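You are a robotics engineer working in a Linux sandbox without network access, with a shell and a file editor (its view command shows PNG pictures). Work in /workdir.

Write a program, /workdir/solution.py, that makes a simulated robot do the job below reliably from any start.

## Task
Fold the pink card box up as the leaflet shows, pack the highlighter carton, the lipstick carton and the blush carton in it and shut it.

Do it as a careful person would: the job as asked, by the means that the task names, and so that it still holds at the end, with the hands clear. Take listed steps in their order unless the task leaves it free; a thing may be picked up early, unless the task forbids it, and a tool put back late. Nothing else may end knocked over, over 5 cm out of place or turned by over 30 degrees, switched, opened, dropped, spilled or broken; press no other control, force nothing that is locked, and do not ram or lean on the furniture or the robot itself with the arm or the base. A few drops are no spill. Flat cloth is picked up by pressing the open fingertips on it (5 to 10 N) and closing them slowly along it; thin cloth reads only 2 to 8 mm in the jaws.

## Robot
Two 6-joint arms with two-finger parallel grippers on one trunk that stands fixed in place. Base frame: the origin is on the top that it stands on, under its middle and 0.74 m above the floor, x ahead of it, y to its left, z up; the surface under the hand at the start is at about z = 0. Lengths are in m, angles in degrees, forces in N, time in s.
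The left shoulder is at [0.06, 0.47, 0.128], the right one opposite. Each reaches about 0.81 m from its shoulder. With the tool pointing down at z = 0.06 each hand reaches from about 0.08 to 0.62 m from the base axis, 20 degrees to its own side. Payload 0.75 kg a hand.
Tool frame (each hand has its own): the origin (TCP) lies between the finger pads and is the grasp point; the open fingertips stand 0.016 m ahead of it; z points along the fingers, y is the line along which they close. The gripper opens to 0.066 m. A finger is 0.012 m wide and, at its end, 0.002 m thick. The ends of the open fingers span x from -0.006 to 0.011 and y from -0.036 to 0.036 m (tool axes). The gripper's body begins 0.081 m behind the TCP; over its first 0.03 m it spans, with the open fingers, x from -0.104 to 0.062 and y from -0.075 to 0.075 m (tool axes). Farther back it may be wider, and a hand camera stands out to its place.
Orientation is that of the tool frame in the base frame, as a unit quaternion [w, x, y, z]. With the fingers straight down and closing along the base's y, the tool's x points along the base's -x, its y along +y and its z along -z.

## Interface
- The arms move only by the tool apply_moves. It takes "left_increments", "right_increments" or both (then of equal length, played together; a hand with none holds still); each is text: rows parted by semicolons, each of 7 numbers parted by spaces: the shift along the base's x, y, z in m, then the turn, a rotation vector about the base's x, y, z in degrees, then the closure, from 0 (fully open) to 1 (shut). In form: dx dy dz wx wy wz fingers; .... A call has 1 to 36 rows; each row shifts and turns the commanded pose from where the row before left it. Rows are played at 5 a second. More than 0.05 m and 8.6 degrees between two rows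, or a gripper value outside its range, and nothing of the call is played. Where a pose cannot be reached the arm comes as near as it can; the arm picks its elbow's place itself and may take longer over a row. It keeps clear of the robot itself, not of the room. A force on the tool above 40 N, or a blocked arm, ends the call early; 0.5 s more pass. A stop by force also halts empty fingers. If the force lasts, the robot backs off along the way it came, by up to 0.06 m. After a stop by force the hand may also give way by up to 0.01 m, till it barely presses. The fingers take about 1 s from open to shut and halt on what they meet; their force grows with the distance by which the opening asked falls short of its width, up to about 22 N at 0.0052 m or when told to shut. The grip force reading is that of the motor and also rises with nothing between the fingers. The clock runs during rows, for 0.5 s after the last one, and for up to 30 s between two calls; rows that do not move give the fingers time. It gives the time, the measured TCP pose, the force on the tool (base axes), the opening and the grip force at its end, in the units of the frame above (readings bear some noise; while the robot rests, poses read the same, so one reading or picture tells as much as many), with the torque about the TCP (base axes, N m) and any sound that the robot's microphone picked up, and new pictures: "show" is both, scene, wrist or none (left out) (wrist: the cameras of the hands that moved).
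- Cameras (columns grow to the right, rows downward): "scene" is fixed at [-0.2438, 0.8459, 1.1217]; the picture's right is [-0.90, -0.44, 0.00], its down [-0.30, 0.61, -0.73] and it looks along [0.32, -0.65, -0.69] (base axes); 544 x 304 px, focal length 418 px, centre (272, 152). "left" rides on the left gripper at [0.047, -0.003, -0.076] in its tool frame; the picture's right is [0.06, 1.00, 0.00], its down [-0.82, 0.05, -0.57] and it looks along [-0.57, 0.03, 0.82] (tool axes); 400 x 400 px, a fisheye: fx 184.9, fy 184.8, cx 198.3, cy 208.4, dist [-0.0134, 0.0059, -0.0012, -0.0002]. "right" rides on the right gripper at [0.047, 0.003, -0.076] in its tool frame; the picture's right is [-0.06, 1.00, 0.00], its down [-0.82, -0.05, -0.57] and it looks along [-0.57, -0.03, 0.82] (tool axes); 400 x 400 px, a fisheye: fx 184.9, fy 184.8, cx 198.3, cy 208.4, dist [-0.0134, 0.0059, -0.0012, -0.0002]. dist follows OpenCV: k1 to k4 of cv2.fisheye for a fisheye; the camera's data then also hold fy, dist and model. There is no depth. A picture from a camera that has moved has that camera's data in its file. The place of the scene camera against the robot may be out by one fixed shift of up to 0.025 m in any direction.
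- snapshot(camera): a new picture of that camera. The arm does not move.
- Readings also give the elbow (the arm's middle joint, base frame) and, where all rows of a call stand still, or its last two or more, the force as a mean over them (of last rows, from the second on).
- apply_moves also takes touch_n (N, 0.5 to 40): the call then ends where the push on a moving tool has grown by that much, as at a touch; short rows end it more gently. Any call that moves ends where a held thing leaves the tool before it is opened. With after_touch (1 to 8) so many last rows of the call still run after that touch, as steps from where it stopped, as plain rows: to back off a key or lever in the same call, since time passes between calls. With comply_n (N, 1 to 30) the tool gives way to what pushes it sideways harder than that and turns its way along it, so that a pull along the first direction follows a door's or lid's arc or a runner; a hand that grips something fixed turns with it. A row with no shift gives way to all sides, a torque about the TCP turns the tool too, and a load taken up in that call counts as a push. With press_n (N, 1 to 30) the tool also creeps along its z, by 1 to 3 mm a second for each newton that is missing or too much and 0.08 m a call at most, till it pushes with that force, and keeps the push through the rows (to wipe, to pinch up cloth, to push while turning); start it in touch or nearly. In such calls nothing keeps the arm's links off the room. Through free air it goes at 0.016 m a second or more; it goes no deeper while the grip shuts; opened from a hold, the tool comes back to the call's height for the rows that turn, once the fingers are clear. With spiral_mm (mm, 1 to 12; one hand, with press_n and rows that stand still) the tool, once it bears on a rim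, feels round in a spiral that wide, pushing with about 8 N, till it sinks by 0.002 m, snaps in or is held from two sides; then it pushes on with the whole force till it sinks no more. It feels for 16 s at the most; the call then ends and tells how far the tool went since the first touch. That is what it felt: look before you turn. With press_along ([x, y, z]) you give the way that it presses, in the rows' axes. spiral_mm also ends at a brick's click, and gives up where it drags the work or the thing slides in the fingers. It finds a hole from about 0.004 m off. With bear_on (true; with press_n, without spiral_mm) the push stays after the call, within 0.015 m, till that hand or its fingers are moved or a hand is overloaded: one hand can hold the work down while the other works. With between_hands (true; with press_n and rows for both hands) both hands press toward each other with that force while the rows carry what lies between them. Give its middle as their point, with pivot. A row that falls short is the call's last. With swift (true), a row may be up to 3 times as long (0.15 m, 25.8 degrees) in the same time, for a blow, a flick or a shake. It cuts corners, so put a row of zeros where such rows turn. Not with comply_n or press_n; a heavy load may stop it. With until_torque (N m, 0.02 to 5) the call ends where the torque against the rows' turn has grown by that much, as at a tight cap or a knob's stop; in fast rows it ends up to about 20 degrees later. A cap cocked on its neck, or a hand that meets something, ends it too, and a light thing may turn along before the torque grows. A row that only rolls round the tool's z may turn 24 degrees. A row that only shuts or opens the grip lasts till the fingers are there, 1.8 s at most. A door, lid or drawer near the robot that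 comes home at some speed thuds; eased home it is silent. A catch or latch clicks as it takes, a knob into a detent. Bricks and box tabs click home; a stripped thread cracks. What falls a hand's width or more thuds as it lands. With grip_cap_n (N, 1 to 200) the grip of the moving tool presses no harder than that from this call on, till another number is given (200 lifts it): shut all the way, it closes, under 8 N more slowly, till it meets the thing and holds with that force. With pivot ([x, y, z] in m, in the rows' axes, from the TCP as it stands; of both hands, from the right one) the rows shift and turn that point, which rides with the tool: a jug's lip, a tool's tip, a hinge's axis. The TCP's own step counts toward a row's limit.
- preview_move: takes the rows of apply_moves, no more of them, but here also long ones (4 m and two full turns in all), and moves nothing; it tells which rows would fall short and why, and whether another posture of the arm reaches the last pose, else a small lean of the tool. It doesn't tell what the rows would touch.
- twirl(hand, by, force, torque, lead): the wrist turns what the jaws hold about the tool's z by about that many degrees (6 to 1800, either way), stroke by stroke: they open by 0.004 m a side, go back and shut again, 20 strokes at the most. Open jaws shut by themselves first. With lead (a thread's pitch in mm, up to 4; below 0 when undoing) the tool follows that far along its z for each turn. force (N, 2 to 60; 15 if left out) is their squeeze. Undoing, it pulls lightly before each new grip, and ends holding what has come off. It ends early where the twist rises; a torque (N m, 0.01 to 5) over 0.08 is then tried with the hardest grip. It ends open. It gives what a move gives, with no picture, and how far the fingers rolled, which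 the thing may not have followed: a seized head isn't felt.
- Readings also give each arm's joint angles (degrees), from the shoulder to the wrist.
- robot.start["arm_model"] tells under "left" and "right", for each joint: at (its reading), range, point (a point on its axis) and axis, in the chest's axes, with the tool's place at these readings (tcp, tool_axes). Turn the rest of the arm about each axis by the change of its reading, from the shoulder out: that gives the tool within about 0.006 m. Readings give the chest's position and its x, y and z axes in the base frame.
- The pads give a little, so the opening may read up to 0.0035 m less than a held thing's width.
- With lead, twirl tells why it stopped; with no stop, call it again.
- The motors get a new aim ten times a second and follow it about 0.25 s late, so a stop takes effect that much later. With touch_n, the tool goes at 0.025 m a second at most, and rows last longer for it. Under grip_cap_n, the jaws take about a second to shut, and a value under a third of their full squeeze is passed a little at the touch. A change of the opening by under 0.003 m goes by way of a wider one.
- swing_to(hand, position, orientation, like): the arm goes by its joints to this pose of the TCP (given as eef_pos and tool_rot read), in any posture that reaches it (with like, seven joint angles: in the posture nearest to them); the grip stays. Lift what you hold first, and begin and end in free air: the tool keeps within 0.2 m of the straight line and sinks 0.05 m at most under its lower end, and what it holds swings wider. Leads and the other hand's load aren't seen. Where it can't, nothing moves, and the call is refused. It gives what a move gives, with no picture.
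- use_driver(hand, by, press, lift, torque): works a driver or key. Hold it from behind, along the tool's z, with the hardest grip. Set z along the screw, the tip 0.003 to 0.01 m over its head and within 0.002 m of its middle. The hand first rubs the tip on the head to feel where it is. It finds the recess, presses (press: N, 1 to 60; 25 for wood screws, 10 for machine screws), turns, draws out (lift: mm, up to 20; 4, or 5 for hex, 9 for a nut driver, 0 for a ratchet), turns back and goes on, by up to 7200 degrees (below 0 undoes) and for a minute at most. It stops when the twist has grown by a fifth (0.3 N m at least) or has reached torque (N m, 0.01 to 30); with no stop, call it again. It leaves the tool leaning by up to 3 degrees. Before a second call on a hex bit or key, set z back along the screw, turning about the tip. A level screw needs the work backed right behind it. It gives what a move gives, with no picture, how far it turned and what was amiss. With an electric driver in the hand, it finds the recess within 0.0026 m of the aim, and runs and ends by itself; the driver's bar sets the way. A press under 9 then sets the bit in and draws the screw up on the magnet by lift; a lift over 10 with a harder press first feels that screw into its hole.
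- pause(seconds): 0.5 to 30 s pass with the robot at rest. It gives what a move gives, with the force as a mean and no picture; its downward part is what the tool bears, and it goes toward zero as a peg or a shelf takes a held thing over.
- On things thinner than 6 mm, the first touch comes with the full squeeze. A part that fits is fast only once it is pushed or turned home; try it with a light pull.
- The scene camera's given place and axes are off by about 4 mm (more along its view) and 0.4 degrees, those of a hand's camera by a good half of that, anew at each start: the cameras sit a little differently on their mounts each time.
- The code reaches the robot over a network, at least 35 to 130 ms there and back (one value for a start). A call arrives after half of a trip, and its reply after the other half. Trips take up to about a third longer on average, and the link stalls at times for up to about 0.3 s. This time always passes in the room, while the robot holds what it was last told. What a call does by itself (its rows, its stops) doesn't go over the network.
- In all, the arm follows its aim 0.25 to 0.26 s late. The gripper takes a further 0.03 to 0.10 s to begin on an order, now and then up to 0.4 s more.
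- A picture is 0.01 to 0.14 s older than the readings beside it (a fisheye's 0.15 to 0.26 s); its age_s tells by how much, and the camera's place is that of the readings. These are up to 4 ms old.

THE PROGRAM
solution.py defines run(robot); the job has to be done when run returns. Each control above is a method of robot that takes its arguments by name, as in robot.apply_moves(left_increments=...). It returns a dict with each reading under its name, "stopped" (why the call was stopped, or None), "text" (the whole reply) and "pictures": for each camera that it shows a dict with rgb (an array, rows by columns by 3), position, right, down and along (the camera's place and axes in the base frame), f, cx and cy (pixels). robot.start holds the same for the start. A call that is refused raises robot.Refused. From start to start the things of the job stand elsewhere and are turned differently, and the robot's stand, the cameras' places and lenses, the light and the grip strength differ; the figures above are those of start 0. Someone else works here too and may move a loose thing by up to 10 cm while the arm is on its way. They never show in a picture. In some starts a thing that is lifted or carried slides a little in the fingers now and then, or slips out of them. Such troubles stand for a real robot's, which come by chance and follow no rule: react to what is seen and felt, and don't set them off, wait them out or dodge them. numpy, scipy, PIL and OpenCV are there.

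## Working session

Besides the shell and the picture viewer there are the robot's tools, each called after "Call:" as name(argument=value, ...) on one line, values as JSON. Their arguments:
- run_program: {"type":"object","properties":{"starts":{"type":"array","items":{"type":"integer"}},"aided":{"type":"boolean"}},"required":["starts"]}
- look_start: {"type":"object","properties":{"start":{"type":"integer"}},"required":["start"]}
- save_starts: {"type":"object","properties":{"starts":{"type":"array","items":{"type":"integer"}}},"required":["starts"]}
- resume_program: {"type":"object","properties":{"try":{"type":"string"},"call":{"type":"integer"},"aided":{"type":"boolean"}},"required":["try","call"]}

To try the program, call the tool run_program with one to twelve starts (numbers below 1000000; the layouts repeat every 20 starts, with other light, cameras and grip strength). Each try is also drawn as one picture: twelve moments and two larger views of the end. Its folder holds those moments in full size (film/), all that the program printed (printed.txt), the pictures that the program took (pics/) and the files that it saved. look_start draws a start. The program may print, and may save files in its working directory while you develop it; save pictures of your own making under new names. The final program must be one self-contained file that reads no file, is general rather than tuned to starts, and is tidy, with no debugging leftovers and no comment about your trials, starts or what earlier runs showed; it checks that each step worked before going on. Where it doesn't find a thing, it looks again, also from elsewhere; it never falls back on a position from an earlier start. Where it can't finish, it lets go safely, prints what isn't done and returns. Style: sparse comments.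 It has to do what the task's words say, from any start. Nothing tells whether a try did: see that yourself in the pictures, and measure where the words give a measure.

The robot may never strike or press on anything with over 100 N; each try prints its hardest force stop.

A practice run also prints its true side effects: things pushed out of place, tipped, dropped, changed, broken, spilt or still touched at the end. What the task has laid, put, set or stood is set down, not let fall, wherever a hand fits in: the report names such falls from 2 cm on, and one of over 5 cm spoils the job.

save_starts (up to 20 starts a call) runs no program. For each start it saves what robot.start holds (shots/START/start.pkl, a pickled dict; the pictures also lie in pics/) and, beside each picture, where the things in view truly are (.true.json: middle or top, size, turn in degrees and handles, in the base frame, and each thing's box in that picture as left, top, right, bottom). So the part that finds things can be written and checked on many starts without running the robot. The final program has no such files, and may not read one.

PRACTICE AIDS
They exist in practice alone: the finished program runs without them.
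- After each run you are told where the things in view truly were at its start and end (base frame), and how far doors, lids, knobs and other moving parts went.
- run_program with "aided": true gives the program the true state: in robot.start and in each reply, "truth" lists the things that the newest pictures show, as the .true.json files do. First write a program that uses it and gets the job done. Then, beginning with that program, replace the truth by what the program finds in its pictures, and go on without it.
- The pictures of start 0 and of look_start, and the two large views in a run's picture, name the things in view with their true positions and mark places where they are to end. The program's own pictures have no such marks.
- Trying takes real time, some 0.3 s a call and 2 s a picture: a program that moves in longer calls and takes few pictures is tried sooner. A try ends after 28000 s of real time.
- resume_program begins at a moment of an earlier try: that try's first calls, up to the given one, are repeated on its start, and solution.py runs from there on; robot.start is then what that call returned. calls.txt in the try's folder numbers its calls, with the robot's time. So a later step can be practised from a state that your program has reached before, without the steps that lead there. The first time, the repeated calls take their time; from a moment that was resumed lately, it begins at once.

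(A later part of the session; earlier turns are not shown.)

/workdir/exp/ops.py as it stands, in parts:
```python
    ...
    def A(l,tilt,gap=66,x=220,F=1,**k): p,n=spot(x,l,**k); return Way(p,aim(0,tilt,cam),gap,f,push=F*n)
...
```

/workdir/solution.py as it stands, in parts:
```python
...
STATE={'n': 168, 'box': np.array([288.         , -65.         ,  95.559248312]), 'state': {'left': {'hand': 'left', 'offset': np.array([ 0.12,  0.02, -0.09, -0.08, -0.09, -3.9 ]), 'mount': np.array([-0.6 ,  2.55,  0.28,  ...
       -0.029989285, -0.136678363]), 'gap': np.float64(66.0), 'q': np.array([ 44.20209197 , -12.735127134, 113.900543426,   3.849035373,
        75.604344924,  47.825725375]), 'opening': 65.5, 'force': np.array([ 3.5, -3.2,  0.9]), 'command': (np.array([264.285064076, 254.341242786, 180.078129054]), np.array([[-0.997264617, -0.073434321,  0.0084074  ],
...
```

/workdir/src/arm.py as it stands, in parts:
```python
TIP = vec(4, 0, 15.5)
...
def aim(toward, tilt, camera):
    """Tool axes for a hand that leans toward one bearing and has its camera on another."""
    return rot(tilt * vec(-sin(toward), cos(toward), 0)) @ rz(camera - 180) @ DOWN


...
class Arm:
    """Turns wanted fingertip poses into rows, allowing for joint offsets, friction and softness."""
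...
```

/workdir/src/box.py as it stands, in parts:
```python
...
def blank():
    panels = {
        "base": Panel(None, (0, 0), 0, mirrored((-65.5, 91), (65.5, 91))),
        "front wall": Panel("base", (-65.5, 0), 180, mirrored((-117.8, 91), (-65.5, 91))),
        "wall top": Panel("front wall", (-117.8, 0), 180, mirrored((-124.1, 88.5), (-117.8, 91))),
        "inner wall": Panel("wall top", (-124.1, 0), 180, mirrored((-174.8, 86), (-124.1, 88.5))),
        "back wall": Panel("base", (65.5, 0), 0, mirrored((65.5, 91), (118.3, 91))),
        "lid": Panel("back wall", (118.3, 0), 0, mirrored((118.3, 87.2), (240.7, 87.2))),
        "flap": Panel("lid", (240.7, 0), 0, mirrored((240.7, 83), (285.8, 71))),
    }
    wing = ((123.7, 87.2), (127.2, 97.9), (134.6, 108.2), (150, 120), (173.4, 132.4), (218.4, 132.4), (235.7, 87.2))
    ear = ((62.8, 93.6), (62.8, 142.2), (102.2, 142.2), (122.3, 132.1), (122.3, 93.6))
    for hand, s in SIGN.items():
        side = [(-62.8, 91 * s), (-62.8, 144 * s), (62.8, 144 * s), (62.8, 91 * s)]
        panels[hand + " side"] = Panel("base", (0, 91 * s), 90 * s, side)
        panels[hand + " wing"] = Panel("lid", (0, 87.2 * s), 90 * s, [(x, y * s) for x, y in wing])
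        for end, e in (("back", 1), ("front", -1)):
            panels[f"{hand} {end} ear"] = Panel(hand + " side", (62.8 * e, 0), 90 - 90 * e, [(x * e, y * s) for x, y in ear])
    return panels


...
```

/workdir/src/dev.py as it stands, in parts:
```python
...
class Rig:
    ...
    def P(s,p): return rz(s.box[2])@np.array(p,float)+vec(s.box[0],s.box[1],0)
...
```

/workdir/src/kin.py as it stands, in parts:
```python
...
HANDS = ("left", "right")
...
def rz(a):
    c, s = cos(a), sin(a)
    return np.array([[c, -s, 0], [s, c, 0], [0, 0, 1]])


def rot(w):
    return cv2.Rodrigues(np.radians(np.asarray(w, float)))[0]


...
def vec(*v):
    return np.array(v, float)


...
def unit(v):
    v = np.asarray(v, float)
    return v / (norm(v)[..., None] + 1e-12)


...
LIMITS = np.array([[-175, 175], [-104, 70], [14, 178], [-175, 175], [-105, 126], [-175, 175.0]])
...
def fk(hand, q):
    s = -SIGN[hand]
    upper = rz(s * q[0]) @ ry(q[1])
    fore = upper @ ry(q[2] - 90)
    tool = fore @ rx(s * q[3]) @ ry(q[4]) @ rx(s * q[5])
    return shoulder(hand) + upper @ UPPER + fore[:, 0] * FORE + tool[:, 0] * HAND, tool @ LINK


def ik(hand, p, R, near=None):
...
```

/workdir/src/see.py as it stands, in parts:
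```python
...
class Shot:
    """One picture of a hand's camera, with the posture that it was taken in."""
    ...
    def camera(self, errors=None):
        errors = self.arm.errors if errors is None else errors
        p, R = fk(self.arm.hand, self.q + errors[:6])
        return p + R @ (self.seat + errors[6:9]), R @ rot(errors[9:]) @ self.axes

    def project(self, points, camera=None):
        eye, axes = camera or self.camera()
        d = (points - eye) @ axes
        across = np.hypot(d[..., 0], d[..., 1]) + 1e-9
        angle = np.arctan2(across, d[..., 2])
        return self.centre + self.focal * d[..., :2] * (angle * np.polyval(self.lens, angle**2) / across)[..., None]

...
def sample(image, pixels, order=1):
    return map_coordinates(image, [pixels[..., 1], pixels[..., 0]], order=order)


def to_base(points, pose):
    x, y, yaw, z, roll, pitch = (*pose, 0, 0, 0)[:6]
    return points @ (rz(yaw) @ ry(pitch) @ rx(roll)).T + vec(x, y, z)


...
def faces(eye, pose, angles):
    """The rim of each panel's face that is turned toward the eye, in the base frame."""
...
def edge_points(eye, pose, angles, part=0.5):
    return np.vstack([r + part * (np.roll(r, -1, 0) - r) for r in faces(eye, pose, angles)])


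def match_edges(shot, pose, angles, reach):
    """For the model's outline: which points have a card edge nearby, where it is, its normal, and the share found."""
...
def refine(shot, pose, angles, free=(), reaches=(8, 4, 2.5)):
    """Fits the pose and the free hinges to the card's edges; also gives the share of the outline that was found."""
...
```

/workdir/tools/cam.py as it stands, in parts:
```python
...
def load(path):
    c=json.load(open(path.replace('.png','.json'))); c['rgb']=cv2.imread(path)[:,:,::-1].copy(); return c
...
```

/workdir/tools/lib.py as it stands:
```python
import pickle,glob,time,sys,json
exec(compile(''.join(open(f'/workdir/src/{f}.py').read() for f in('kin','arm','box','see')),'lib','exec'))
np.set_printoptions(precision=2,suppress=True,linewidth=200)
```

View /workdir/v/m1.png

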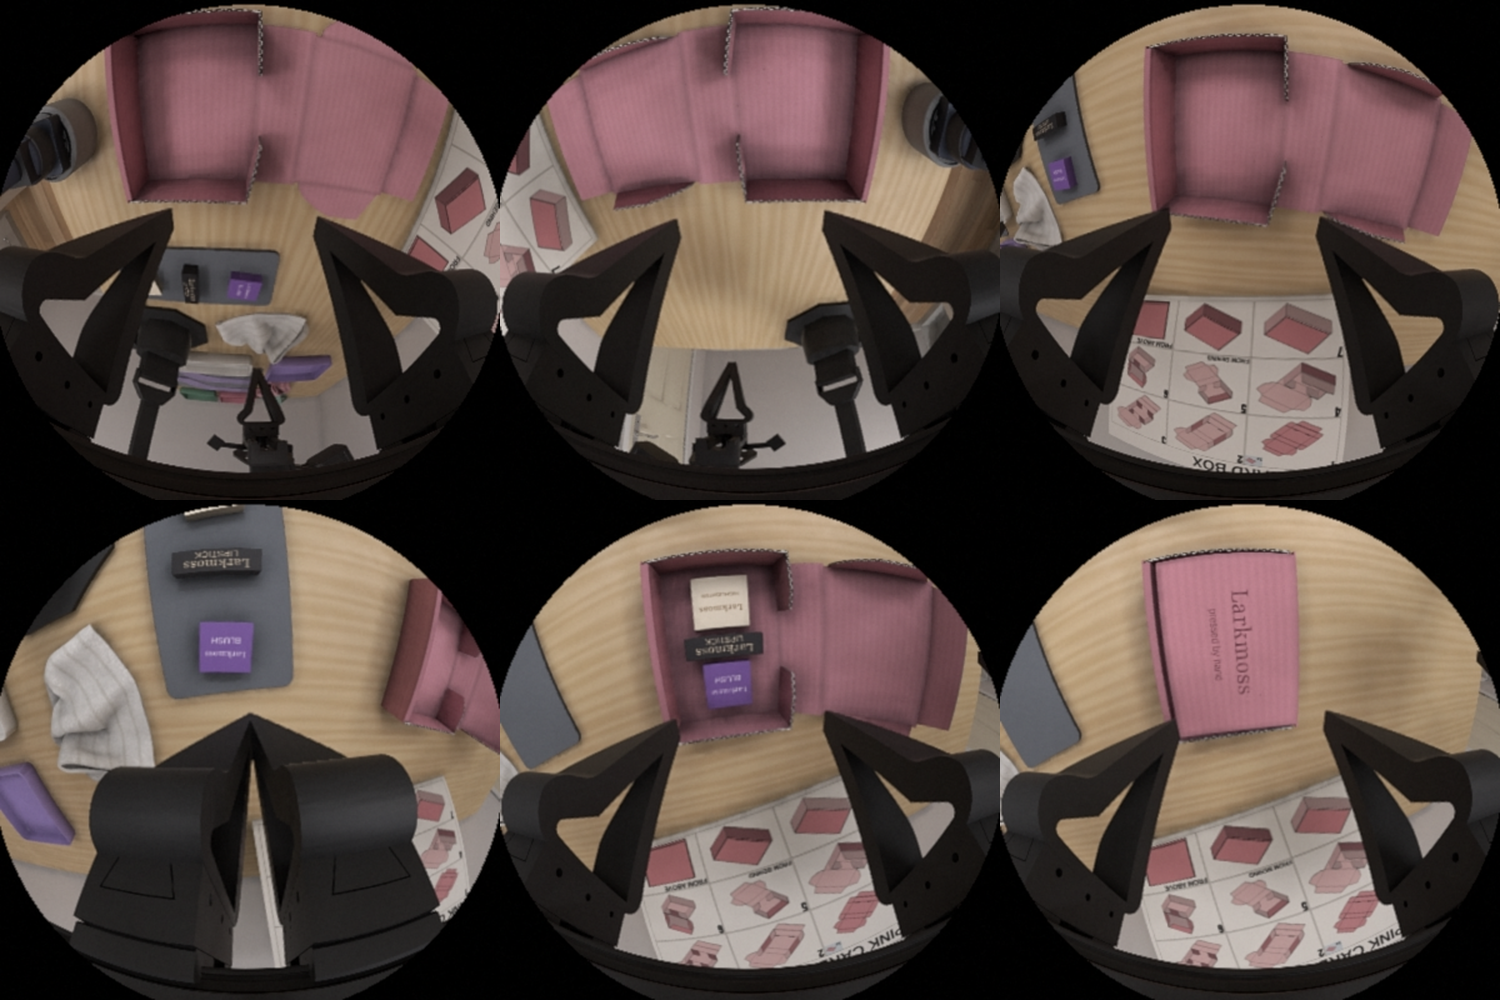

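```bash
cd /workdir && python3 - <<'E'
import pickle,numpy as np
L=pickle.load(open('runs/031_start2/log.pkl','rb'))
e=[e for e in L if e['tag']=='_view'][0]
for k,v in e.items():
    if k in('state','T','truth','text','cmd','q','qgoal','lean'): continue
    if k=='pictures':
        for h,p in v.items(): print({a:b for a,b in p.items() if a!='rgb'})
    else: print(k,v)
print(e['text'])
print(np.load('v/truepose.npy').round(0).T)
for t in e['truth'][:4]: print(t)
import json
for i in range(20):
    s=pickle.load(open(f'shots/{i}/start.pkl','rb')); print(i,s['left_eef_pos'],s['right_eef_pos'],s['chest position'],s['chest axes'][0])
print([ (t['name'],t.get('centre'),t.get('size')) for t in json.load(open('shots/0/pics/000_scene.true.json'))['things'] if 'pink' not in t['name']])
E
```

```text
stopped None
time 473.6
left_eef_pos [0.2328, -0.0179, 0.1863]
left_tool_rot [0.06, 0.678, 0.73, -0.063]
left_contact_force [-3.0, 9.6, -4.0]
left_mean force [-3.02, 8.27, -2.98]
left_torque [-0.11, -0.12, 0.03]
left_opening 0.0633
left_gripper_force 0.2
left_joint angles [69.2, 26.1, 0.0, 61.7, 3.4, 82.9, -16.8]
left_elbow [0.1262, 0.2971, 0.3712]
right_eef_pos [0.2658, -0.2524, 0.1746]
right_tool_rot [0.012, -0.03, 0.999, 0.038]
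right_contact_force [1.0, 1.0, -0.3]
right_mean force [1.35, 1.21, -0.43]
right_torque [0.04, -0.04, -0.06]
right_opening 0.0
right_gripper_force 21.4
right_joint angles [45.1, -12.8, 0.0, 114.3, 2.3, 74.5, 41.0]
right_elbow [0.054, -0.4761, 0.4342]
left joints allow a turn about the tool's z of [150.0, -190.0]
chest position [-0.0, -0.0002, 0.128]
chest axes [[1.0, 0.0, 0.0], [0.0, 1.0, 0.0], [0.0, 0.0, 1.0]]
{'position': array([0.2267, 0.0408, 0.2528]), 'right': array([ 0.9911,  0.1317, -0.0214]), 'down': array([ 0.108 , -0.6983,  0.7076]), 'along': array([ 0.0782, -0.7036, -0.7063]), 'f': 184.9, 'cx': 198.3, 'cy': 208.4, 'fy': 184.8, 'dist': array([-0.0134,  0.0059, -0.0012, -0.0002]), 'model': 'fisheye', 'age_s': 0.241}
tag _view
n 200
box [173.          12.           0.23373121]
moved ['left']
time: 473.6
left_eef_pos: [0.2328, -0.0179, 0.1863]
left_tool_rot: [0.06, 0.678, 0.73, -0.063]
left_contact_force: [-3.0, 9.6, -4.0]
left_mean force: [-3.02, 8.27, -2.98]
left_torque: [-0.11, -0.12, 0.03]
left_opening: 0.0633
left_gripper_force: 0.2
left_joint angles: [69.2, 26.1, 0.0, 61.7, 3.4, 82.9, -16.8]
left_elbow: [0.1262, 0.2971, 0.3712]
right_eef_pos: [0.2658, -0.2524, 0.1746]
right_tool_rot: [0.012, -0.03, 0.999, 0.038]
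right_contact_force: [1.0, 1.0, -0.3]
right_mean force: [1.35, 1.21, -0.43]
right_torque: [0.04, -0.04, -0.06]
right_opening: 0.0
right_gripper_force: 21.4
right_joint angles: [45.1, -12.8, 0.0, 114.3, 2.3, 74.5, 41.0]
right_elbow: [0.054, -0.4761, 0.4342]
left joints allow a turn about the tool's z of: [150.0, -190.0]
chest position: [-0.0, -0.0002, 0.128]
chest axes: [[1.0, 0.0, 0.0], [0.0, 1.0, 0.0], [0.0, 0.0, 1.0]]
[[155. 165. 192. 169. 164. 189. 191. 160. 154. 143. 186. 183. 168. 190.
  155. 145. 166. 198. 186. 161.  88.]
 [-58. -75. -34.  31. -12. -44. -34. -64. -92.  39. -53. -78. -41. -24.
   10. -47. -55. -55.  26. -35. -27.]
 [-23.  15.  -8. -12.  -9. -22.   5. -14. -13. -12.  25. -21.  24. -18.
  -23.  11. -10.   8. -29.  10. -14.]]
{'name': 'pink card box', 'centre': [0.173, 0.012, 0.001], 'size': [0.182, 0.131, 0.002], 'yaw': -90.0, 'tilt': 0, 'foot_top_z': [0.0, 0.003], 'said': ([0.173, 0.012, 0.002], (-90.0, 0))}
{'name': 'highlighter carton', 'centre': [0.066, -0.263, 0.017], 'size': [0.056, 0.056, 0.018], 'yaw': -83.0, 'tilt': 0, 'foot_top_z': [0.008, 0.026], 'said': ([0.066, -0.263, 0.017], (-83.0, 0))}
{'name': 'pink card box inside', 'top': [0.174, 0.012, 0.003], 'size': [0.156, 0.096], 'yaw': -90.0}
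{'name': 'lipstick carton', 'centre': [0.154, -0.261, 0.019], 'size': [0.08, 0.024, 0.022], 'yaw': -94.0, 'tilt': 0, 'foot_top_z': [0.008, 0.03], 'said': ([0.154, -0.261, 0.019], (-94.0, 0))}
0 [0.3961, 0.4707, 0.2462] [0.3484, -0.4828, 0.2512] [0.0, -0.0001, 0.128] [1.0, 0.0004, 0.0]
1 [0.3952, 0.47, 0.203] [0.2879, -0.304, 0.3373] [-0.0, -0.0, 0.128] [1.0, 0.0, 0.0]
2 [0.396, 0.47, 0.2698] [0.3939, -0.4491, 0.2757] [-0.0, -0.0002, 0.128] [1.0, 0.0004, 0.0]
3 [0.2886, -0.0124, 0.2077] [0.298, -0.3846, 0.258] [0.0001, 0.0001, 0.128] [1.0, 0.0, 0.0]
4 [0.3965, 0.471, 0.2723] [0.3284, -0.4853, 0.2777] [-0.0, 0.0002, 0.128] [1.0, 0.0004, 0.0]
5 [0.3961, 0.4698, 0.2668] [0.3225, -0.4213, 0.273] [-0.0, 0.0001, 0.128] [1.0, 0.0, 0.0]
6 [0.3962, 0.4706, 0.2532] [0.3534, -0.3856, 0.2576] [-0.0001, -0.0001, 0.1279] [1.0, 0.0, 0.0]
7 [0.3967, 0.471, 0.2897] [0.2956, -0.4515, 0.2947] [-0.0001, 0.0, 0.1281] [1.0, 0.0, 0.0]
8 [0.3963, 0.4706, 0.2483] [0.2978, -0.3691, 0.2541] [0.0001, 0.0002, 0.1281] [1.0, 0.0, 0.0]
9 [0.3965, 0.4692, 0.2695] [0.2959, -0.3816, 0.2734] [-0.0001, 0.0002, 0.1279] [1.0, 0.0, 0.0]
10 [0.3964, 0.4693, 0.252] [0.3603, -0.4196, 0.257] [-0.0003, 0.0002, 0.1281] [1.0, 0.0, 0.0]
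11 [0.3952, 0.4708, 0.2028] [0.3243, -0.4882, 0.3044] [-0.0, -0.0001, 0.128] [1.0, 0.0004, 0.0]
12 [0.3955, 0.4695, 0.2034] [0.3181, -0.4699, 0.309] [0.0001, -0.0001, 0.128] [1.0, 0.0004, 0.0]
13 [0.3951, 0.4698, 0.2033] [0.2988, -0.3767, 0.2967] [-0.0, -0.0, 0.128] [1.0, 0.0004, 0.0]
14 [0.3953, 0.4707, 0.2031] [0.3701, -0.4456, 0.3167] [0.0001, 0.0001, 0.1281] [1.0, 0.0004, 0.0]
15 [0.2877, -0.0146, 0.2044] [0.3694, -0.4243, 0.2443] [-0.0001, 0.0001, 0.128] [1.0, 0.0, 0.0]
16 [0.3966, 0.4697, 0.2653] [0.3707, -0.4219, 0.2713] [0.0001, -0.0001, 0.128] [1.0, 0.0, 0.0]
17 [0.3952, 0.4696, 0.2033] [0.3053, -0.3839, 0.3151] [-0.0002, 0.0001, 0.128] [1.0, 0.0004, 0.0]
18 [0.3963, 0.4709, 0.2253] [0.3291, -0.3695, 0.2306] [-0.0001, 0.0, 0.128] [1.0, 0.0, 0.0]
19 [0.3951, 0.4705, 0.2029] [0.2936, -0.3654, 0.3134] [-0.0001, -0.0002, 0.1279] [1.0, 0.0004, 0.0]
[('highlighter carton', [0.01, -0.301, 0.017], [0.056, 0.056, 0.018]), ('lipstick carton', [0.097, -0.313, 0.019], [0.08, 0.024, 0.022]), ('blush carton', [0.184, -0.324, 0.017], [0.05, 0.05, 0.018]), ('white wash cloth', [0.305, -0.492, 0.019], None), ('lilac tray', [0.44, -0.755, 0.018], [0.19, 0.19, 0.035]), ('narrow work board', [0.097, -0.313, 0.004], [0.14, 0.28, 0.008]), ('white tray', [0.125, -0.712, 0.018], [0.125, 0.32, 0.035])]
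```

```bash
cd /workdir && cat > tools/design.py <<'E'
from lib import *
import types
Q=np.load('v/truepose.npy')[:20]
L=pickle.load(open('runs/031_start2/log.pkl','rb'))
V={}
for e in L:
    if e['tag']=='_view':
        h=list(e['pictures'])[0]; a=Arm(h,e); V.setdefault(h,Shot(a,e))
c=pickle.load(open('shots/0/start.pkl','rb'))['pictures']['scene']
for z in (.5,.55,.6,.65):
    d=vec(0,0,z)-c['position']; print(z,c['cx']+c['f']*d@c['right']/(d@c['along']),c['cy']+c['f']*d@c['down']/(d@c['along']))
FREE={h:cv2.erode(cv2.morphologyEx(np.uint8(V[h].lit),cv2.MORPH_CLOSE,np.ones((9,9))),np.ones((11,11))) for h in V}
pts=edge_points(1e3*Z,(0,0,0),{}); nxt=edge_points(1e3*Z,(0,0,0),{},.6)
m=np.zeros((800,1200),np.uint8)
for r in RIMS.values(): cv2.fillPoly(m,[np.int32(2*r[:,:2]+(500,400))],1)
n=unit(nxt-pts)[:,[1,0]]*(1,-1); o=np.int32(2*(pts[:,:2]+5*n)+(500,400)); keep=m[o[:,1],o[:,0]]==0
pts,nxt=pts[keep][::2],nxt[keep][::2]
BODY=np.array([(0,75,-90),(0,-75,-90),(62,0,-80),(-122,0,-100),(-122,0,-142),(0,0,-225),(0,0,15),(-70,0,-120)],float)
def place(box,cand):
    dx,dy,d,toward,tilt,cam=cand
    R=aim(toward,tilt,cam); spot=to_base(vec(55,0,0),box)+vec(dx,dy,0)
    return spot-R@vec(43,0,d-91.5),R
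def info(h,box,cand):
    at,R=place(box,cand); q=ik(h,at-R@TIP,R)
    if q is None or np.any(q<LIMITS[:,0]+12) or np.any(q>LIMITS[:,1]-12) or q[4]<25: return None
    B=BODY@R.T+at-R@TIP
    if at[2]<45 or B[:,2].min()<45 or (np.hypot(B[:,0],B[:,1])<90).any() or ((B[:,0]>420+.5*B[:,2])&(B[:,2]<260)).any(): return None
    s=V[h]; s.q=q
    def f(x): return s.project(to_base(pts,box+x[12:15]),(lambda c:(c[0]+x[15:18],rot(x[18:21])@c[1]))(s.camera(x[:12])))
    u=f(np.zeros(21)); t=unit(s.project(to_base(nxt,box),s.camera(np.zeros(12)))-u)[:,::-1]*(1,-1); ok=sample(FREE[h],u,0)>0
    if ok.mean()<.5: return None
    J=np.array([((f(1e-3*d)-u)*t).sum(1)[ok]*1e3 for d in np.eye(21)]+[np.ones(ok.sum())]).T/0.5
    H=J.T@J; H[15:,15:]+=np.diag(1/vec(.25,.25,.25,.05,.05,.05,.2)**2)
    H=H[:15,:15]-H[:15,15:]@np.linalg.solve(H[15:,15:],H[15:,:15])
    i=np.r_[np.arange(12)+12*HANDS.index(h),24,25,26]; F=np.zeros((27,27)); F[np.ix_(i,i)]=H; return F
W=[]
for h,box,at,R in [('left',(160,12,0),(15,144,0),aim(90,5,180)),('right',(160,12,0),(15,-144,0),aim(-90,5,180)),('left',(172,12,0),(200,132,0),aim(90,5,180)),('right',(172,12,0),(200,-132,0),aim(-90,5,180)),('left',(285,-64,95),(286,35,0),aim(0,5,90)),('right',(265,50,72),(-175,10,0),aim(180,5,90)),('right',(240,20,80),(0,46,0),aim(0,0,90)),('left',(240,20,80),(-50,48,60),aim(0,0,270))]:
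    R=rz(box[2])@R; q=ik(h,to_base(vec(*at),box)-R@TIP,R); g=lambda d:(lambda p,R:p+R@TIP)(*fk(h,q+d))
    J=np.zeros((3,27)); J[:,12*HANDS.index(h):][:,:6]=np.array([(g(1e-3*d)-g(0))*1e3 for d in np.eye(6)]).T; W.append(J)
W=np.vstack(W); P0=np.diag(1/np.r_[np.tile((1.5,1,1,3,2,3,3,3,3,.25,.25,.25),2),1e3,1e3,1e3]**2)
rng=np.random.default_rng(0); boxes=Q[[8,9,10,18]]; C=[]
while len(C)<500:
    c=(rng.choice([0,40]),rng.choice([-50,0,50]),rng.choice([160,200,250]),rng.choice(range(0,360,45)),rng.choice([0,15,25,35]),rng.choice(range(0,360,30)))
    I=[]
    for b in boxes:
        l=info('left',b,c); r=None if l is None else info('right',b,(c[0],-c[1],c[2],-c[3],c[4],-c[5]))
        if r is None: break
        I.append(l+r)
    else: C.append((c,np.array(I)))
def cost(H): return np.mean([np.trace(W@np.linalg.solve(h,W.T)) for h in H])/8
for N in (4,6,8,10):
    S=list(range(N))
    for it in range(4):
        for k in range(N):
            H=P0+sum(C[j][1] for i,j in enumerate(S) if i!=k); S[k]=int(np.argmin([cost(H+c[1]) for c in C]))
    H=P0+sum(C[j][1] for j in S); print(N,cost(H)**.5,[tuple(map(int,C[j][0])) for j in S]); K=np.linalg.inv(H[0]); print(np.sqrt(np.diag(K))); print(np.sqrt(np.diag(W@K@W.T)))
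E
time python3 tools/design.py
```

```text
0.5 334.4356538945564 96.34858140217301
0.55 336.5279901060291 79.61297207215767
0.6 338.7654250952929 61.716786135925446
0.65 341.1635944148834 42.534962192035735
4 0.724129526778691 [(0, 50, 250, 135, 35, 150), (40, 50, 250, 135, 25, 330), (40, -50, 250, 45, 35, 240), (40, 50, 250, 45, 35, 90)]
[0.06 0.09 0.11 0.05 0.06 0.26 0.29 0.32 0.43 0.04 0.05 0.25 0.07 0.1  0.13 0.04 0.07 0.27 0.27 0.32 0.42 0.04 0.05 0.25 0.51 0.45 0.06]
[0.34 0.5  0.21 0.46 0.46 0.29 0.42 0.44 0.3  0.55 0.4  0.41 0.37 0.47 0.19 0.49 0.44 0.32 0.6  0.31 0.46 0.47 0.37 0.35]
6 0.5428212388011138 [(40, -50, 250, 45, 35, 240), (40, 50, 200, 135, 35, 180), (0, 50, 250, 90, 35, 270), (40, 50, 200, 45, 35, 90), (40, 50, 250, 135, 25, 330), (40, 50, 200, 180, 15, 60)]
[0.05 0.06 0.08 0.04 0.04 0.26 0.22 0.28 0.34 0.04 0.04 0.25 0.05 0.07 0.09 0.03 0.05 0.26 0.21 0.28 0.3  0.04 0.04 0.25 0.4  0.31 0.05]
[0.27 0.34 0.18 0.36 0.32 0.23 0.32 0.31 0.26 0.41 0.3  0.32 0.28 0.32 0.16 0.38 0.3  0.25 0.47 0.22 0.37 0.37 0.26 0.29]
8 0.4591803809824497 [(40, -50, 250, 45, 35, 240), (40, 50, 250, 45, 35, 120), (0, 50, 250, 90, 35, 270), (40, 50, 200, 180, 15, 60), (0, 50, 250, 90, 35, 0), (40, 0, 250, 180, 25, 210), (0, 50, 250, 135, 35, 210), (40, -50, 250, 45, 35, 240)]
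[0.04 0.05 0.06 0.03 0.04 0.26 0.21 0.28 0.31 0.03 0.04 0.25 0.05 0.06 0.07 0.03 0.04 0.26 0.19 0.27 0.28 0.04 0.04 0.25 0.34 0.28 0.05]
[0.22 0.28 0.15 0.31 0.27 0.21 0.27 0.27 0.22 0.36 0.26 0.29 0.23 0.27 0.14 0.33 0.26 0.23 0.41 0.2  0.33 0.31 0.22 0.25]
10 0.41326872534044384 [(40, -50, 250, 45, 35, 240), (40, 50, 250, 45, 35, 120), (0, 50, 250, 90, 35, 270), (40, 50, 200, 180, 15, 60), (0, 50, 250, 90, 35, 0), (0, 50, 250, 135, 35, 210), (40, -50, 250, 45, 35, 240), (40, 0, 250, 180, 25, 210), (40, 50, 250, 135, 35, 120), (40, 50, 250, 45, 35, 120)]
[0.04 0.05 0.06 0.03 0.04 0.25 0.19 0.26 0.28 0.03 0.04 0.25 0.04 0.06 0.07 0.03 0.04 0.26 0.17 0.26 0.25 0.03 0.03 0.25 0.31 0.25 0.04]
[0.2  0.26 0.14 0.28 0.25 0.19 0.24 0.24 0.2  0.32 0.23 0.26 0.21 0.24 0.12 0.29 0.24 0.2  0.36 0.18 0.29 0.28 0.2  0.22]
real	0m18.761s
user	0m18.154s
sys	0m0.234s
```

```bash
cd /workdir && cat >> tools/lib.py <<'E'
def tangles(T): return {k.replace('lid flap','flap').replace('lid wing','wing'):t['now'] for k,t in T.items() if 'now' in t}
def draw(shot,pose,angles,z=2,edges=True):
    im=cv2.resize(np.uint8(np.clip((shot.rgb-4)*210/shot.level,0,255)),None,fx=z,fy=z,interpolation=cv2.INTER_CUBIC)
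    c=shot.camera(); P=lambda u:np.int32(16*(np.clip(u,-400,800)*z+(z-1)/2))
    for p in faces(c[0],pose,angles): cv2.polylines(im,[P(shot.project(p))],True,(0,0,255),1,cv2.LINE_AA,4)
    if edges:
        for u in match_edges(shot,pose,angles,2)[1]: cv2.circle(im,tuple(map(int,P(u))),20,(0,255,0),-1,cv2.LINE_AA,4)
    return im
def sheet(ims,name,n=2):
    ims=list(ims); ims+=[0*ims[0]]*(-len(ims)%n); cv2.imwrite(f'/workdir/v/{name}.png',np.vstack([np.hstack(ims[i:i+n]) for i in range(0,len(ims),n)])[...,::-1])
E
cat > tools/terect.py <<'E'
from lib import *
CAL=dict(left=[0.12,0.02,-0.09,-0.08,-0.09,-3.9,-0.6,2.55,0.28,0.2,-0.08,-0.03],right=[-0.72,0.11,-0.06,1.5,0.61,2.23,0.69,-1.07,0.71,-0.06,-0.1,0.03])
ims=[]
for run in ('031',):
  for e in pickle.load(open(f'runs/{run}_start2/log.pkl','rb')):
    if e['tag']=='_view':
        h=list(e['pictures'])[0]; a=Arm(h,e); a.errors=vec(*CAL[h]); s=Shot(a,e); A=tangles({**e['T'],**{t['name'].replace('pink card box ',''):t for t in e['truth']}})
        t=time.time(); p,_,sh=refine(s,e['box']+(3,-3,1),A); free=[k for k in A if A[k]>20 and 'ear' not in k and k not in('wall top','inner wall')]
        p2,A2,sh2=refine(s,p,A,free); print(e['n'],e['box'],p,round(sh,2),p2,round(sh2,2),{k:round(A2[k]-A[k],1) for k in free},time.time()-t)
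        ims+=[draw(s,e['box'],A)[:440],cv2.resize(np.uint8(np.dstack([127+127*s.card]*2+[255*s.rough])),None,fx=2,fy=2,interpolation=0)[:440]]
sheet(ims[:2]+ims[4:],'a')
E
python3 tools/terect.py | sed 's/np.float64//g'
```

```text
200 [173.    12.     0.23] [171.89  11.37   0.23] 0.99 [171.94  11.47   0.2 ] 0.98 {'flap': (-1.2), 'front wall': (-0.1), 'left side': (0.0), 'right side': (-0.2)} 0.24886488914489746
247 [174.    12.     0.61] [174.04  12.91   0.45] 0.98 [174.49  12.98   0.48] 0.98 {'flap': (-1.8), 'left wing': (0.2), 'right wing': (-0.6), 'front wall': (-0.9), 'left side': (-0.0), 'right side': (-0.3)} 0.2958984375
257 [242.    21.    79.84] [241.65  20.29  79.72] 0.99 [241.4   20.64  79.61] 0.97 {'flap': (-4.2), 'left wing': (-0.5), 'right wing': (-0.3), 'front wall': (-0.4), 'left side': (0.2), 'right side': (-0.6)} 0.2739720344543457
295 [242.    22.    79.81] [243.02  22.13  80.  ] 0.98 [242.62  21.82  79.94] 0.98 {'flap': (-1.6), 'back wall': (-0.0), 'left wing': (0.6), 'right wing': (0.4), 'front wall': (0.4), 'left side': (0.4), 'right side': (-0.5)} 0.255232572555542
326 [242.    23.    80.09] [244.38  22.56  80.03] 0.86 [242.78  22.94  79.69] 0.97 {'lid': (-2.1), 'flap': (0.0), 'back wall': (-0.5), 'left wing': (0.0), 'right wing': (0.0), 'front wall': (-0.7), 'left side': (1.8), 'right side': (2.3)} 0.32207560539245605
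```

View /workdir/v/a.png

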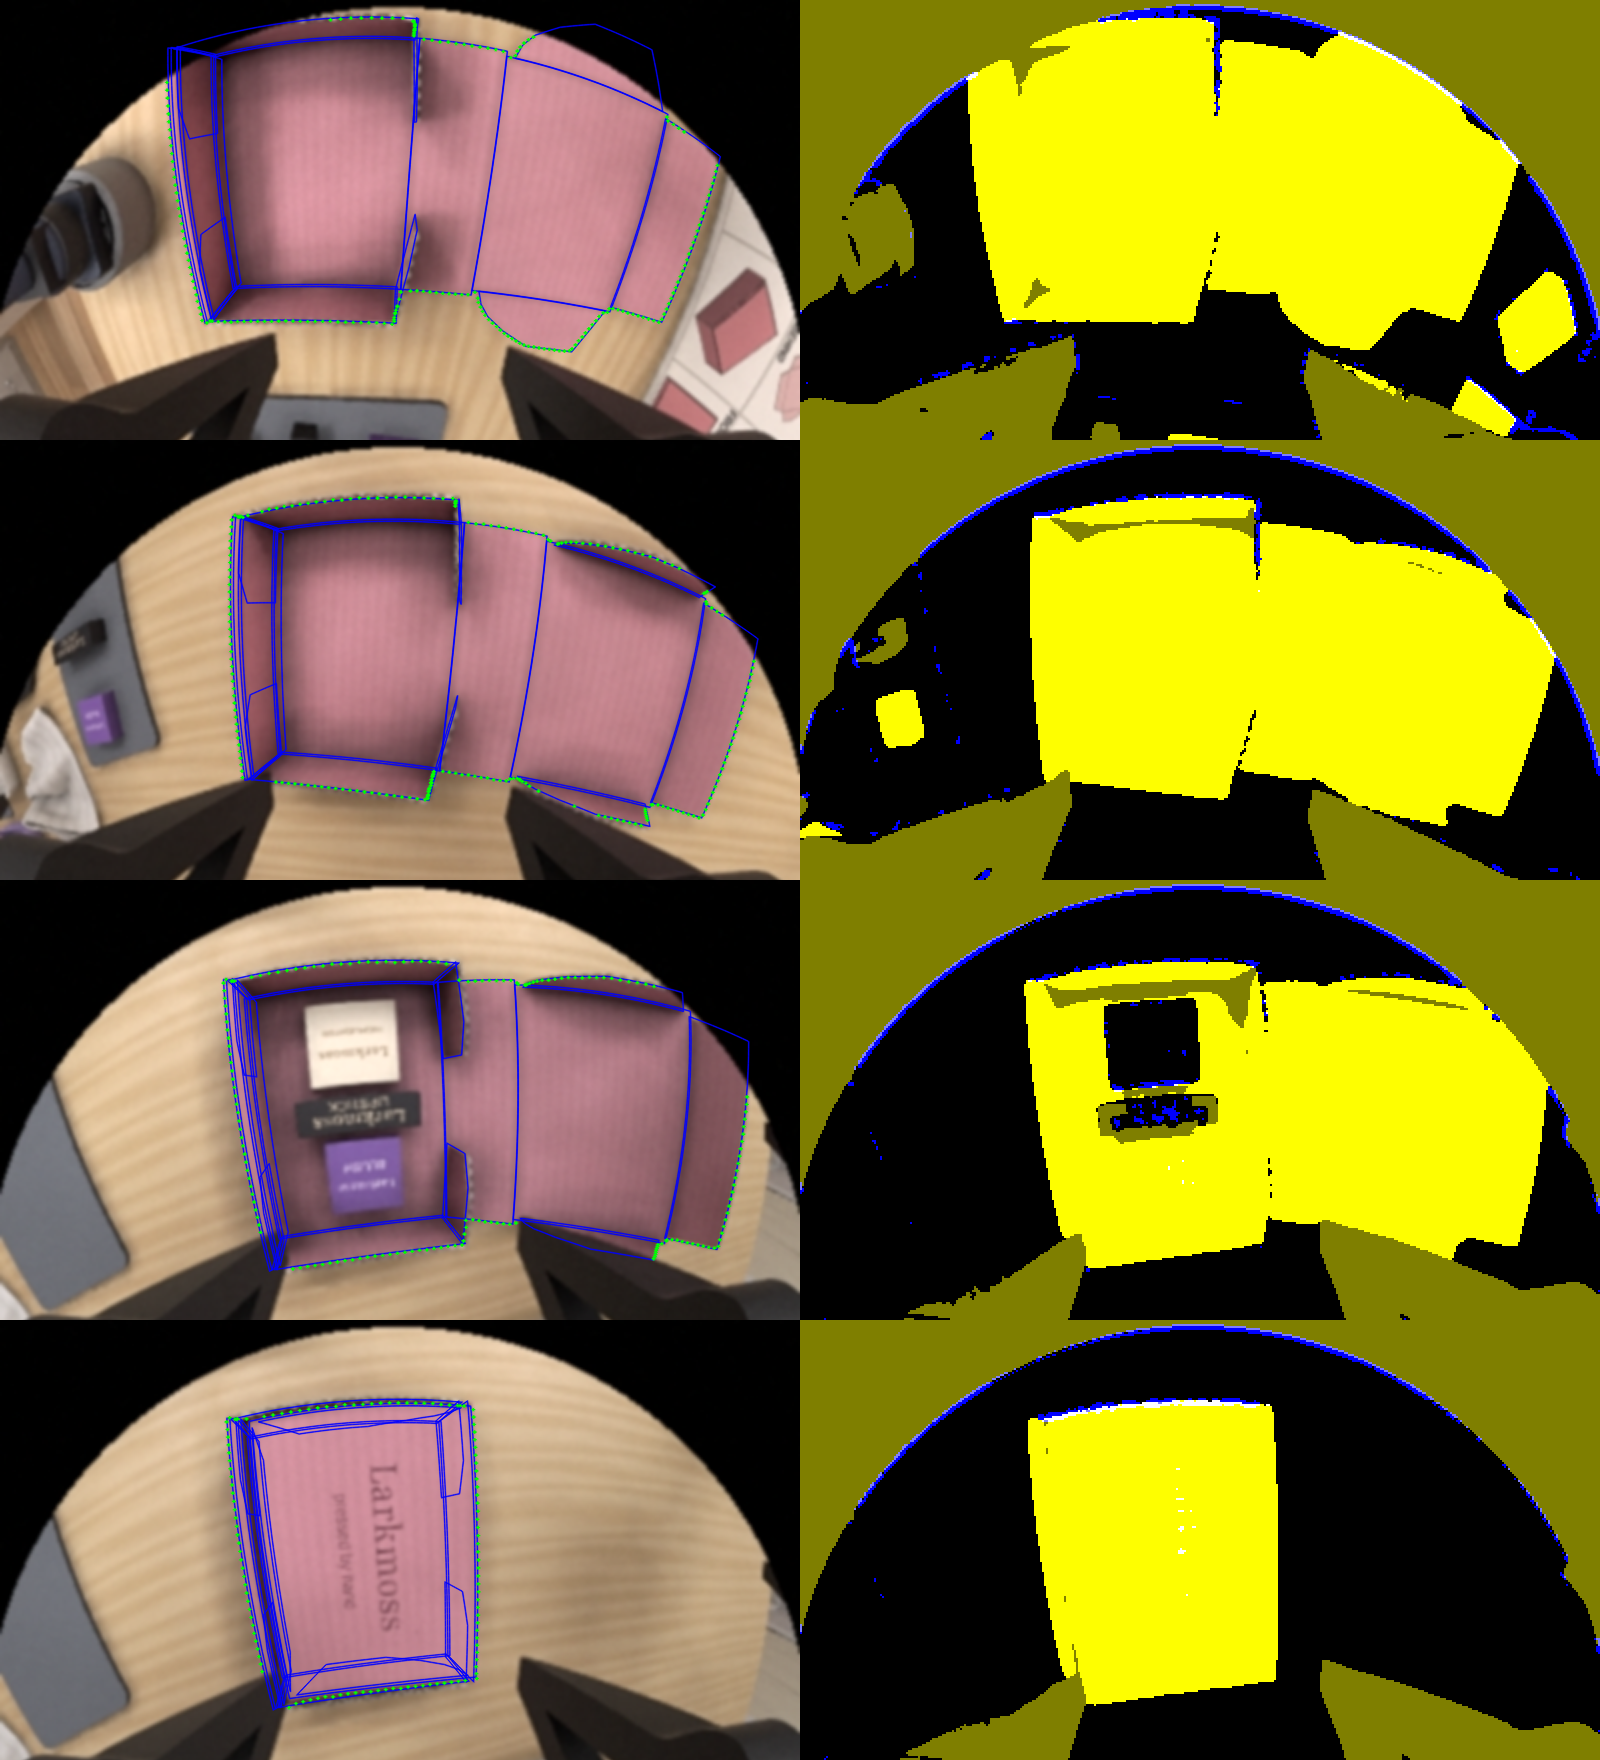

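```bash
cd /workdir && cat tools/top.py; cat tools/leaf.py | head -30; ./pr 022 150 | sed -n 1,75p
```

```text
import sys; sys.path.insert(0,'tools')
from cam import *
half=[(-177,0),(-177,86),(-124,91),(-122,132),(-102,143),(102,143),(122,132),(123,88),(135,108),(173,132),(218,132),(236,88),(286,71),(286,0)]
out=np.array(half+[(x,-y) for x,y in half[::-1]])/1000
st=[float(v) for v in sys.argv[1:4]]; a=np.radians(st[2]); W=out@np.array([[np.cos(a),np.sin(a)],[-np.sin(a),np.cos(a)]])+st[:2]
k=340; ims=[]
for i in range(20):
    c=load(f'shots/{i}/pics/000_scene.png'); m=warp(c,[0.75,0.5,0],[0,-1/k,0],[-1/k,0,0],k,int(0.8*k))[:,:,::-1].copy()
    px=lambda P:np.c_[(0.5-P[:,1])*k,(0.75-P[:,0])*k].round().astype(np.int32)
    cv2.polylines(m,[px(W)],True,(0,255,0),1)
    for x in (.4,.5,.6): cv2.polylines(m,[px(np.array([[x,.5],[x,-.5]]))],False,(255,0,0),1)
    cv2.putText(m,str(i),(5,20),0,0.6,(0,255,255),2); ims.append(m)
cv2.imwrite('v/a.png',np.vstack([np.hstack(ims[j:j+5]) for j in range(0,20,5)]))
import sys; sys.path.insert(0,'tools')
from cam import *
L=pickle.load(open('runs/003_start0/log.pkl','rb'))
A=np.array([0.4486,0.2025,0]);u=np.array([0.0444,-0.4188,0]);u/=np.linalg.norm(u);back=np.array([-u[1],u[0],0]);up=back*0.5+[0,0,0.866]
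ims=[]
for r in L:
    if r['tag']=='leaf':
        c=list(r['pictures'].values())[0]
        R=np.array([c['right'],c['down'],c['along']]).T
        z=R@[0,-0.3,1]; z/=np.linalg.norm(z); x=-R[:,0]; y=np.cross(z,x); f=400
        ims.append(warp(c,c['position']+z-x*200/f-y*200/f,x/f,y/f,400,400)[:,:,::-1])
ims+=[ims[0]*0]*2
cv2.imwrite('v/a.png',np.vstack([np.hstack(ims[i*4:i*4+4]) for i in range(3)]))
ims=[cv2.resize(list(r['pictures'].values())[0]['rgb'][::-1,::-1,::-1],None,fx=1.4,fy=1.4) for r in L if r['tag']=='grip']
cv2.imwrite('v/b.png',(np.vstack([np.hstack(ims[i*3:i*3+3]) for i in range(2)])/255.)**0.6*255)
ims=[list(r['pictures'].values())[0]['rgb'][:,:,::-1] for r in L if r['tag']=='blank']
cv2.imwrite('v/c.png',np.vstack([np.hstack(ims[i*4:i*4+4]) for i in range(4)]))
runs/022_start2
#63 start |l[188 7 160] e[0.2 0.2 0.3] F[-4 -4 1] |r[-276 -8 161] e[-3.8 1.7 0.6] F[1 -1 0]  blus(242 -259 17 -7/0) lips(154 -261 19 -4/0) high(66 -26
#66 grip |l[-1 90 32] e[-0.6 -0.7 0.5] F[-1 0 4] o1.4  ls=90
#67 carry |l[-1 89 33] e[-0.5 -1.8 1.3] F[7 -1 0] o1.4  pink(257 50 2 104/0)
#69 park |l[174 -48 160] e[0.4 0.8 -0.1] F[-5 -2 2]  
#75 ear |l[86 51 35] e[-0.1 1.1 -0. ] F[8 2 2] o1.4  pink(258 51 1 104/0) lbe=60 ls=89
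#76 ear |l[20 78 35] e[3.1 -3.7 -0.5] F[12 1 1] o1.7  lbe=162
#77 out |l[67 43 94] e[0. -1.6 -0.6] F[-1 0 -4]  lbe=86
#80 ear |l[86 -50 36] e[-0.2 0.3 0.6] F[5 2 0]  
#81 ear |l[18 -82 37] e[0.8 -1.1 1.8] F[7 2 0]  
#82 out |l[68 -45 95] e[0.9 -0.8 0.4] F[-1 -1 -4]  
#83 park |l[174 -42 160] e[0.8 1.8 0. ] F[-5 -2 0] |r[-274 63 159] e[-0.4 -1.2 -0.7] F[4 -5 1]  
#86 grip |l[0 92 32] e[-0.2 0.6 -0. ] F[-2 0 3] o1.4  pink(258 51 1 103/0)
#87 carry |l[-1 89 32] e[-0.6 -1.5 0.4] F[-6 -4 -1] o1.4  pink(267 50 1 72/0)
#89 park |l[170 61 161] e[0.7 0.9 1.1] F[-3 -5 0]  
#95 ear |r[-87 49 35] e[-1.1 -1.7 0.2] F[-7 0 3] o1.4  lfe=60
#96 ear |r[-18 76 36] e[-0.8 -5.6 1.3] F[-5 -1 1] o1.4  pink(268 49 2 73/0) lfe=163
#97 out |r[-68 42 92] e[-1.3 -2.3 -3.4] F[1 0 -4]  lfe=86
#100 ear |r[-88 -48 34] e[-1.7 2.3 -0.9] F[-11 2 0] o1.4  rfe=60 rs=90
#101 ear |r[-18 -76 35] e[-0.7 5.6 -0.3] F[-12 3 -2] o1.4  pink(266 48 2 72/1) rfe=162 rs=89
#102 out |r[-68 -45 92] e[-1.3 -0.4 -2.6] F[1 0 -4]  pink(266 48 1 72/0) rfe=86
#103 park |l[170 62 159] e[-0.2 1.1 -1.2] F[-2 -6 1] |r[-268 -74 160] e[0.7 0.6 0.1] F[5 -2 1]  
#113 push |r[-174.7 11.4 0.8] e[-2.9 1.4 1.6] F[-20 0 3]  
#114 lift |r[-171 11 19] e[-1.8 1.4 -2.8] F[-11 0 -2]  iw=10 wt=10
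#115 lift |r[-151 11 61] e[1. 0.9 -0.8] F[-10 1 0]  iw=14 wt=20 fw=19
#116 off |r[-181 10 19] e[-0.7 -0.1 -2.3] F[8 -1 -2]  iw=1 wt=7 fw=5
#120 clamp |l[24 93 28] e[-0.6 1.6 -1.9] F[1 1 10] o1.4  
#121 behind |r[-189 -22 8] e[-0.8 0.5 -0.1] F[-5 0 1]  
#122 behind |r[-182.9 -21.8 2.5] e[-0.4 0.2 -0.6] F[-5 1 0]  
#123 raise |r[-166 -24 28] e[-2.1 -2.2 -2.4] F[-3 -1 -5]  pink(266 51 1 73/0) ls=90 iw=7 wt=13 fw=13
#124 raise |r[-121 -24 78] e[0.6 -2.2 0.4] F[-8 0 1]  iw=12 wt=20 fw=44 lfe=88
#125 raise |r[-68 -23 92] e[0.5 -0.6 0.2] F[-7 1 0]  iw=6 wt=14 fw=81 rfe=89 lfe=89 rs=88
#126 rise |r[-58 -23 85] e[1.9 -1. 1.4] F[-8 2 0]  fw=89
#127 roll |r[-34 -24 79] e[1.8 -1.8 2.4] F[-8 0 1]  pink(267 52 1 74/0) iw=13 wt=39 fw=90 rfe=90
#128 roll |r[-22 -23 56] e[1.7 -1. 2. ] F[-7 0 1]  wt=79 rs=89
#129 spread |r[-22 -23 56] e[1.2 -0.9 1.7] F[-8 1 1]  iw=12
#130 straddle |r[-25 -23 43] e[0.2 -1.2 1.3] F[0 0 6]  wt=98 iw=14 fw=88 rs=90
#131 tuck |r[-29 -23 34] e[0.2 -0.6 1.4] F[2 -1 6]  pink(266 50 1 72/0) iw=27
#132 tuck |r[-37 -22 24] e[-0. 0.2 0.2] F[5 -1 2]  iw=46
#133 pinch |r[-57 -23 21] e[-0.4 -0.6 -1.8] F[-3 1 -1] ['stopped in row 3 (right hand): the held thing left the tool; the commanded pose is now the me
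#134 pinch |r[-59 -24 25] e[2.6 -1.8 1.8] F[8 -2 -2]  pink(267 51 3 73/1) iw=100 fw=89 wt=74
#135 pinch |r[-59 -24 25] e[3.3 -2.5 2. ] F[9 -2 -2] o6.7  iw=109 wt=71
#136 snap right  rbe=-40
#137 open |r[-58 -24 27] e[4.7 -1.7 3.9] F[8 -1 -2]  pink(267 51 1 73/0) iw=107
#138 up |r[-57 -23 115] e[5.6 -0.9 5.3] F[1 0 -4]  
#140 park |l[170 58 165] e[-0.8 -2.6 5.1] F[-2 -4 0] |r[-261 -81 169] e[6. -0.7 8.8] F[5 -2 1]  
t=331
```

```bash
cd /workdir && python3 tools/top.py 168 32 18
```

```text
(no output)
```

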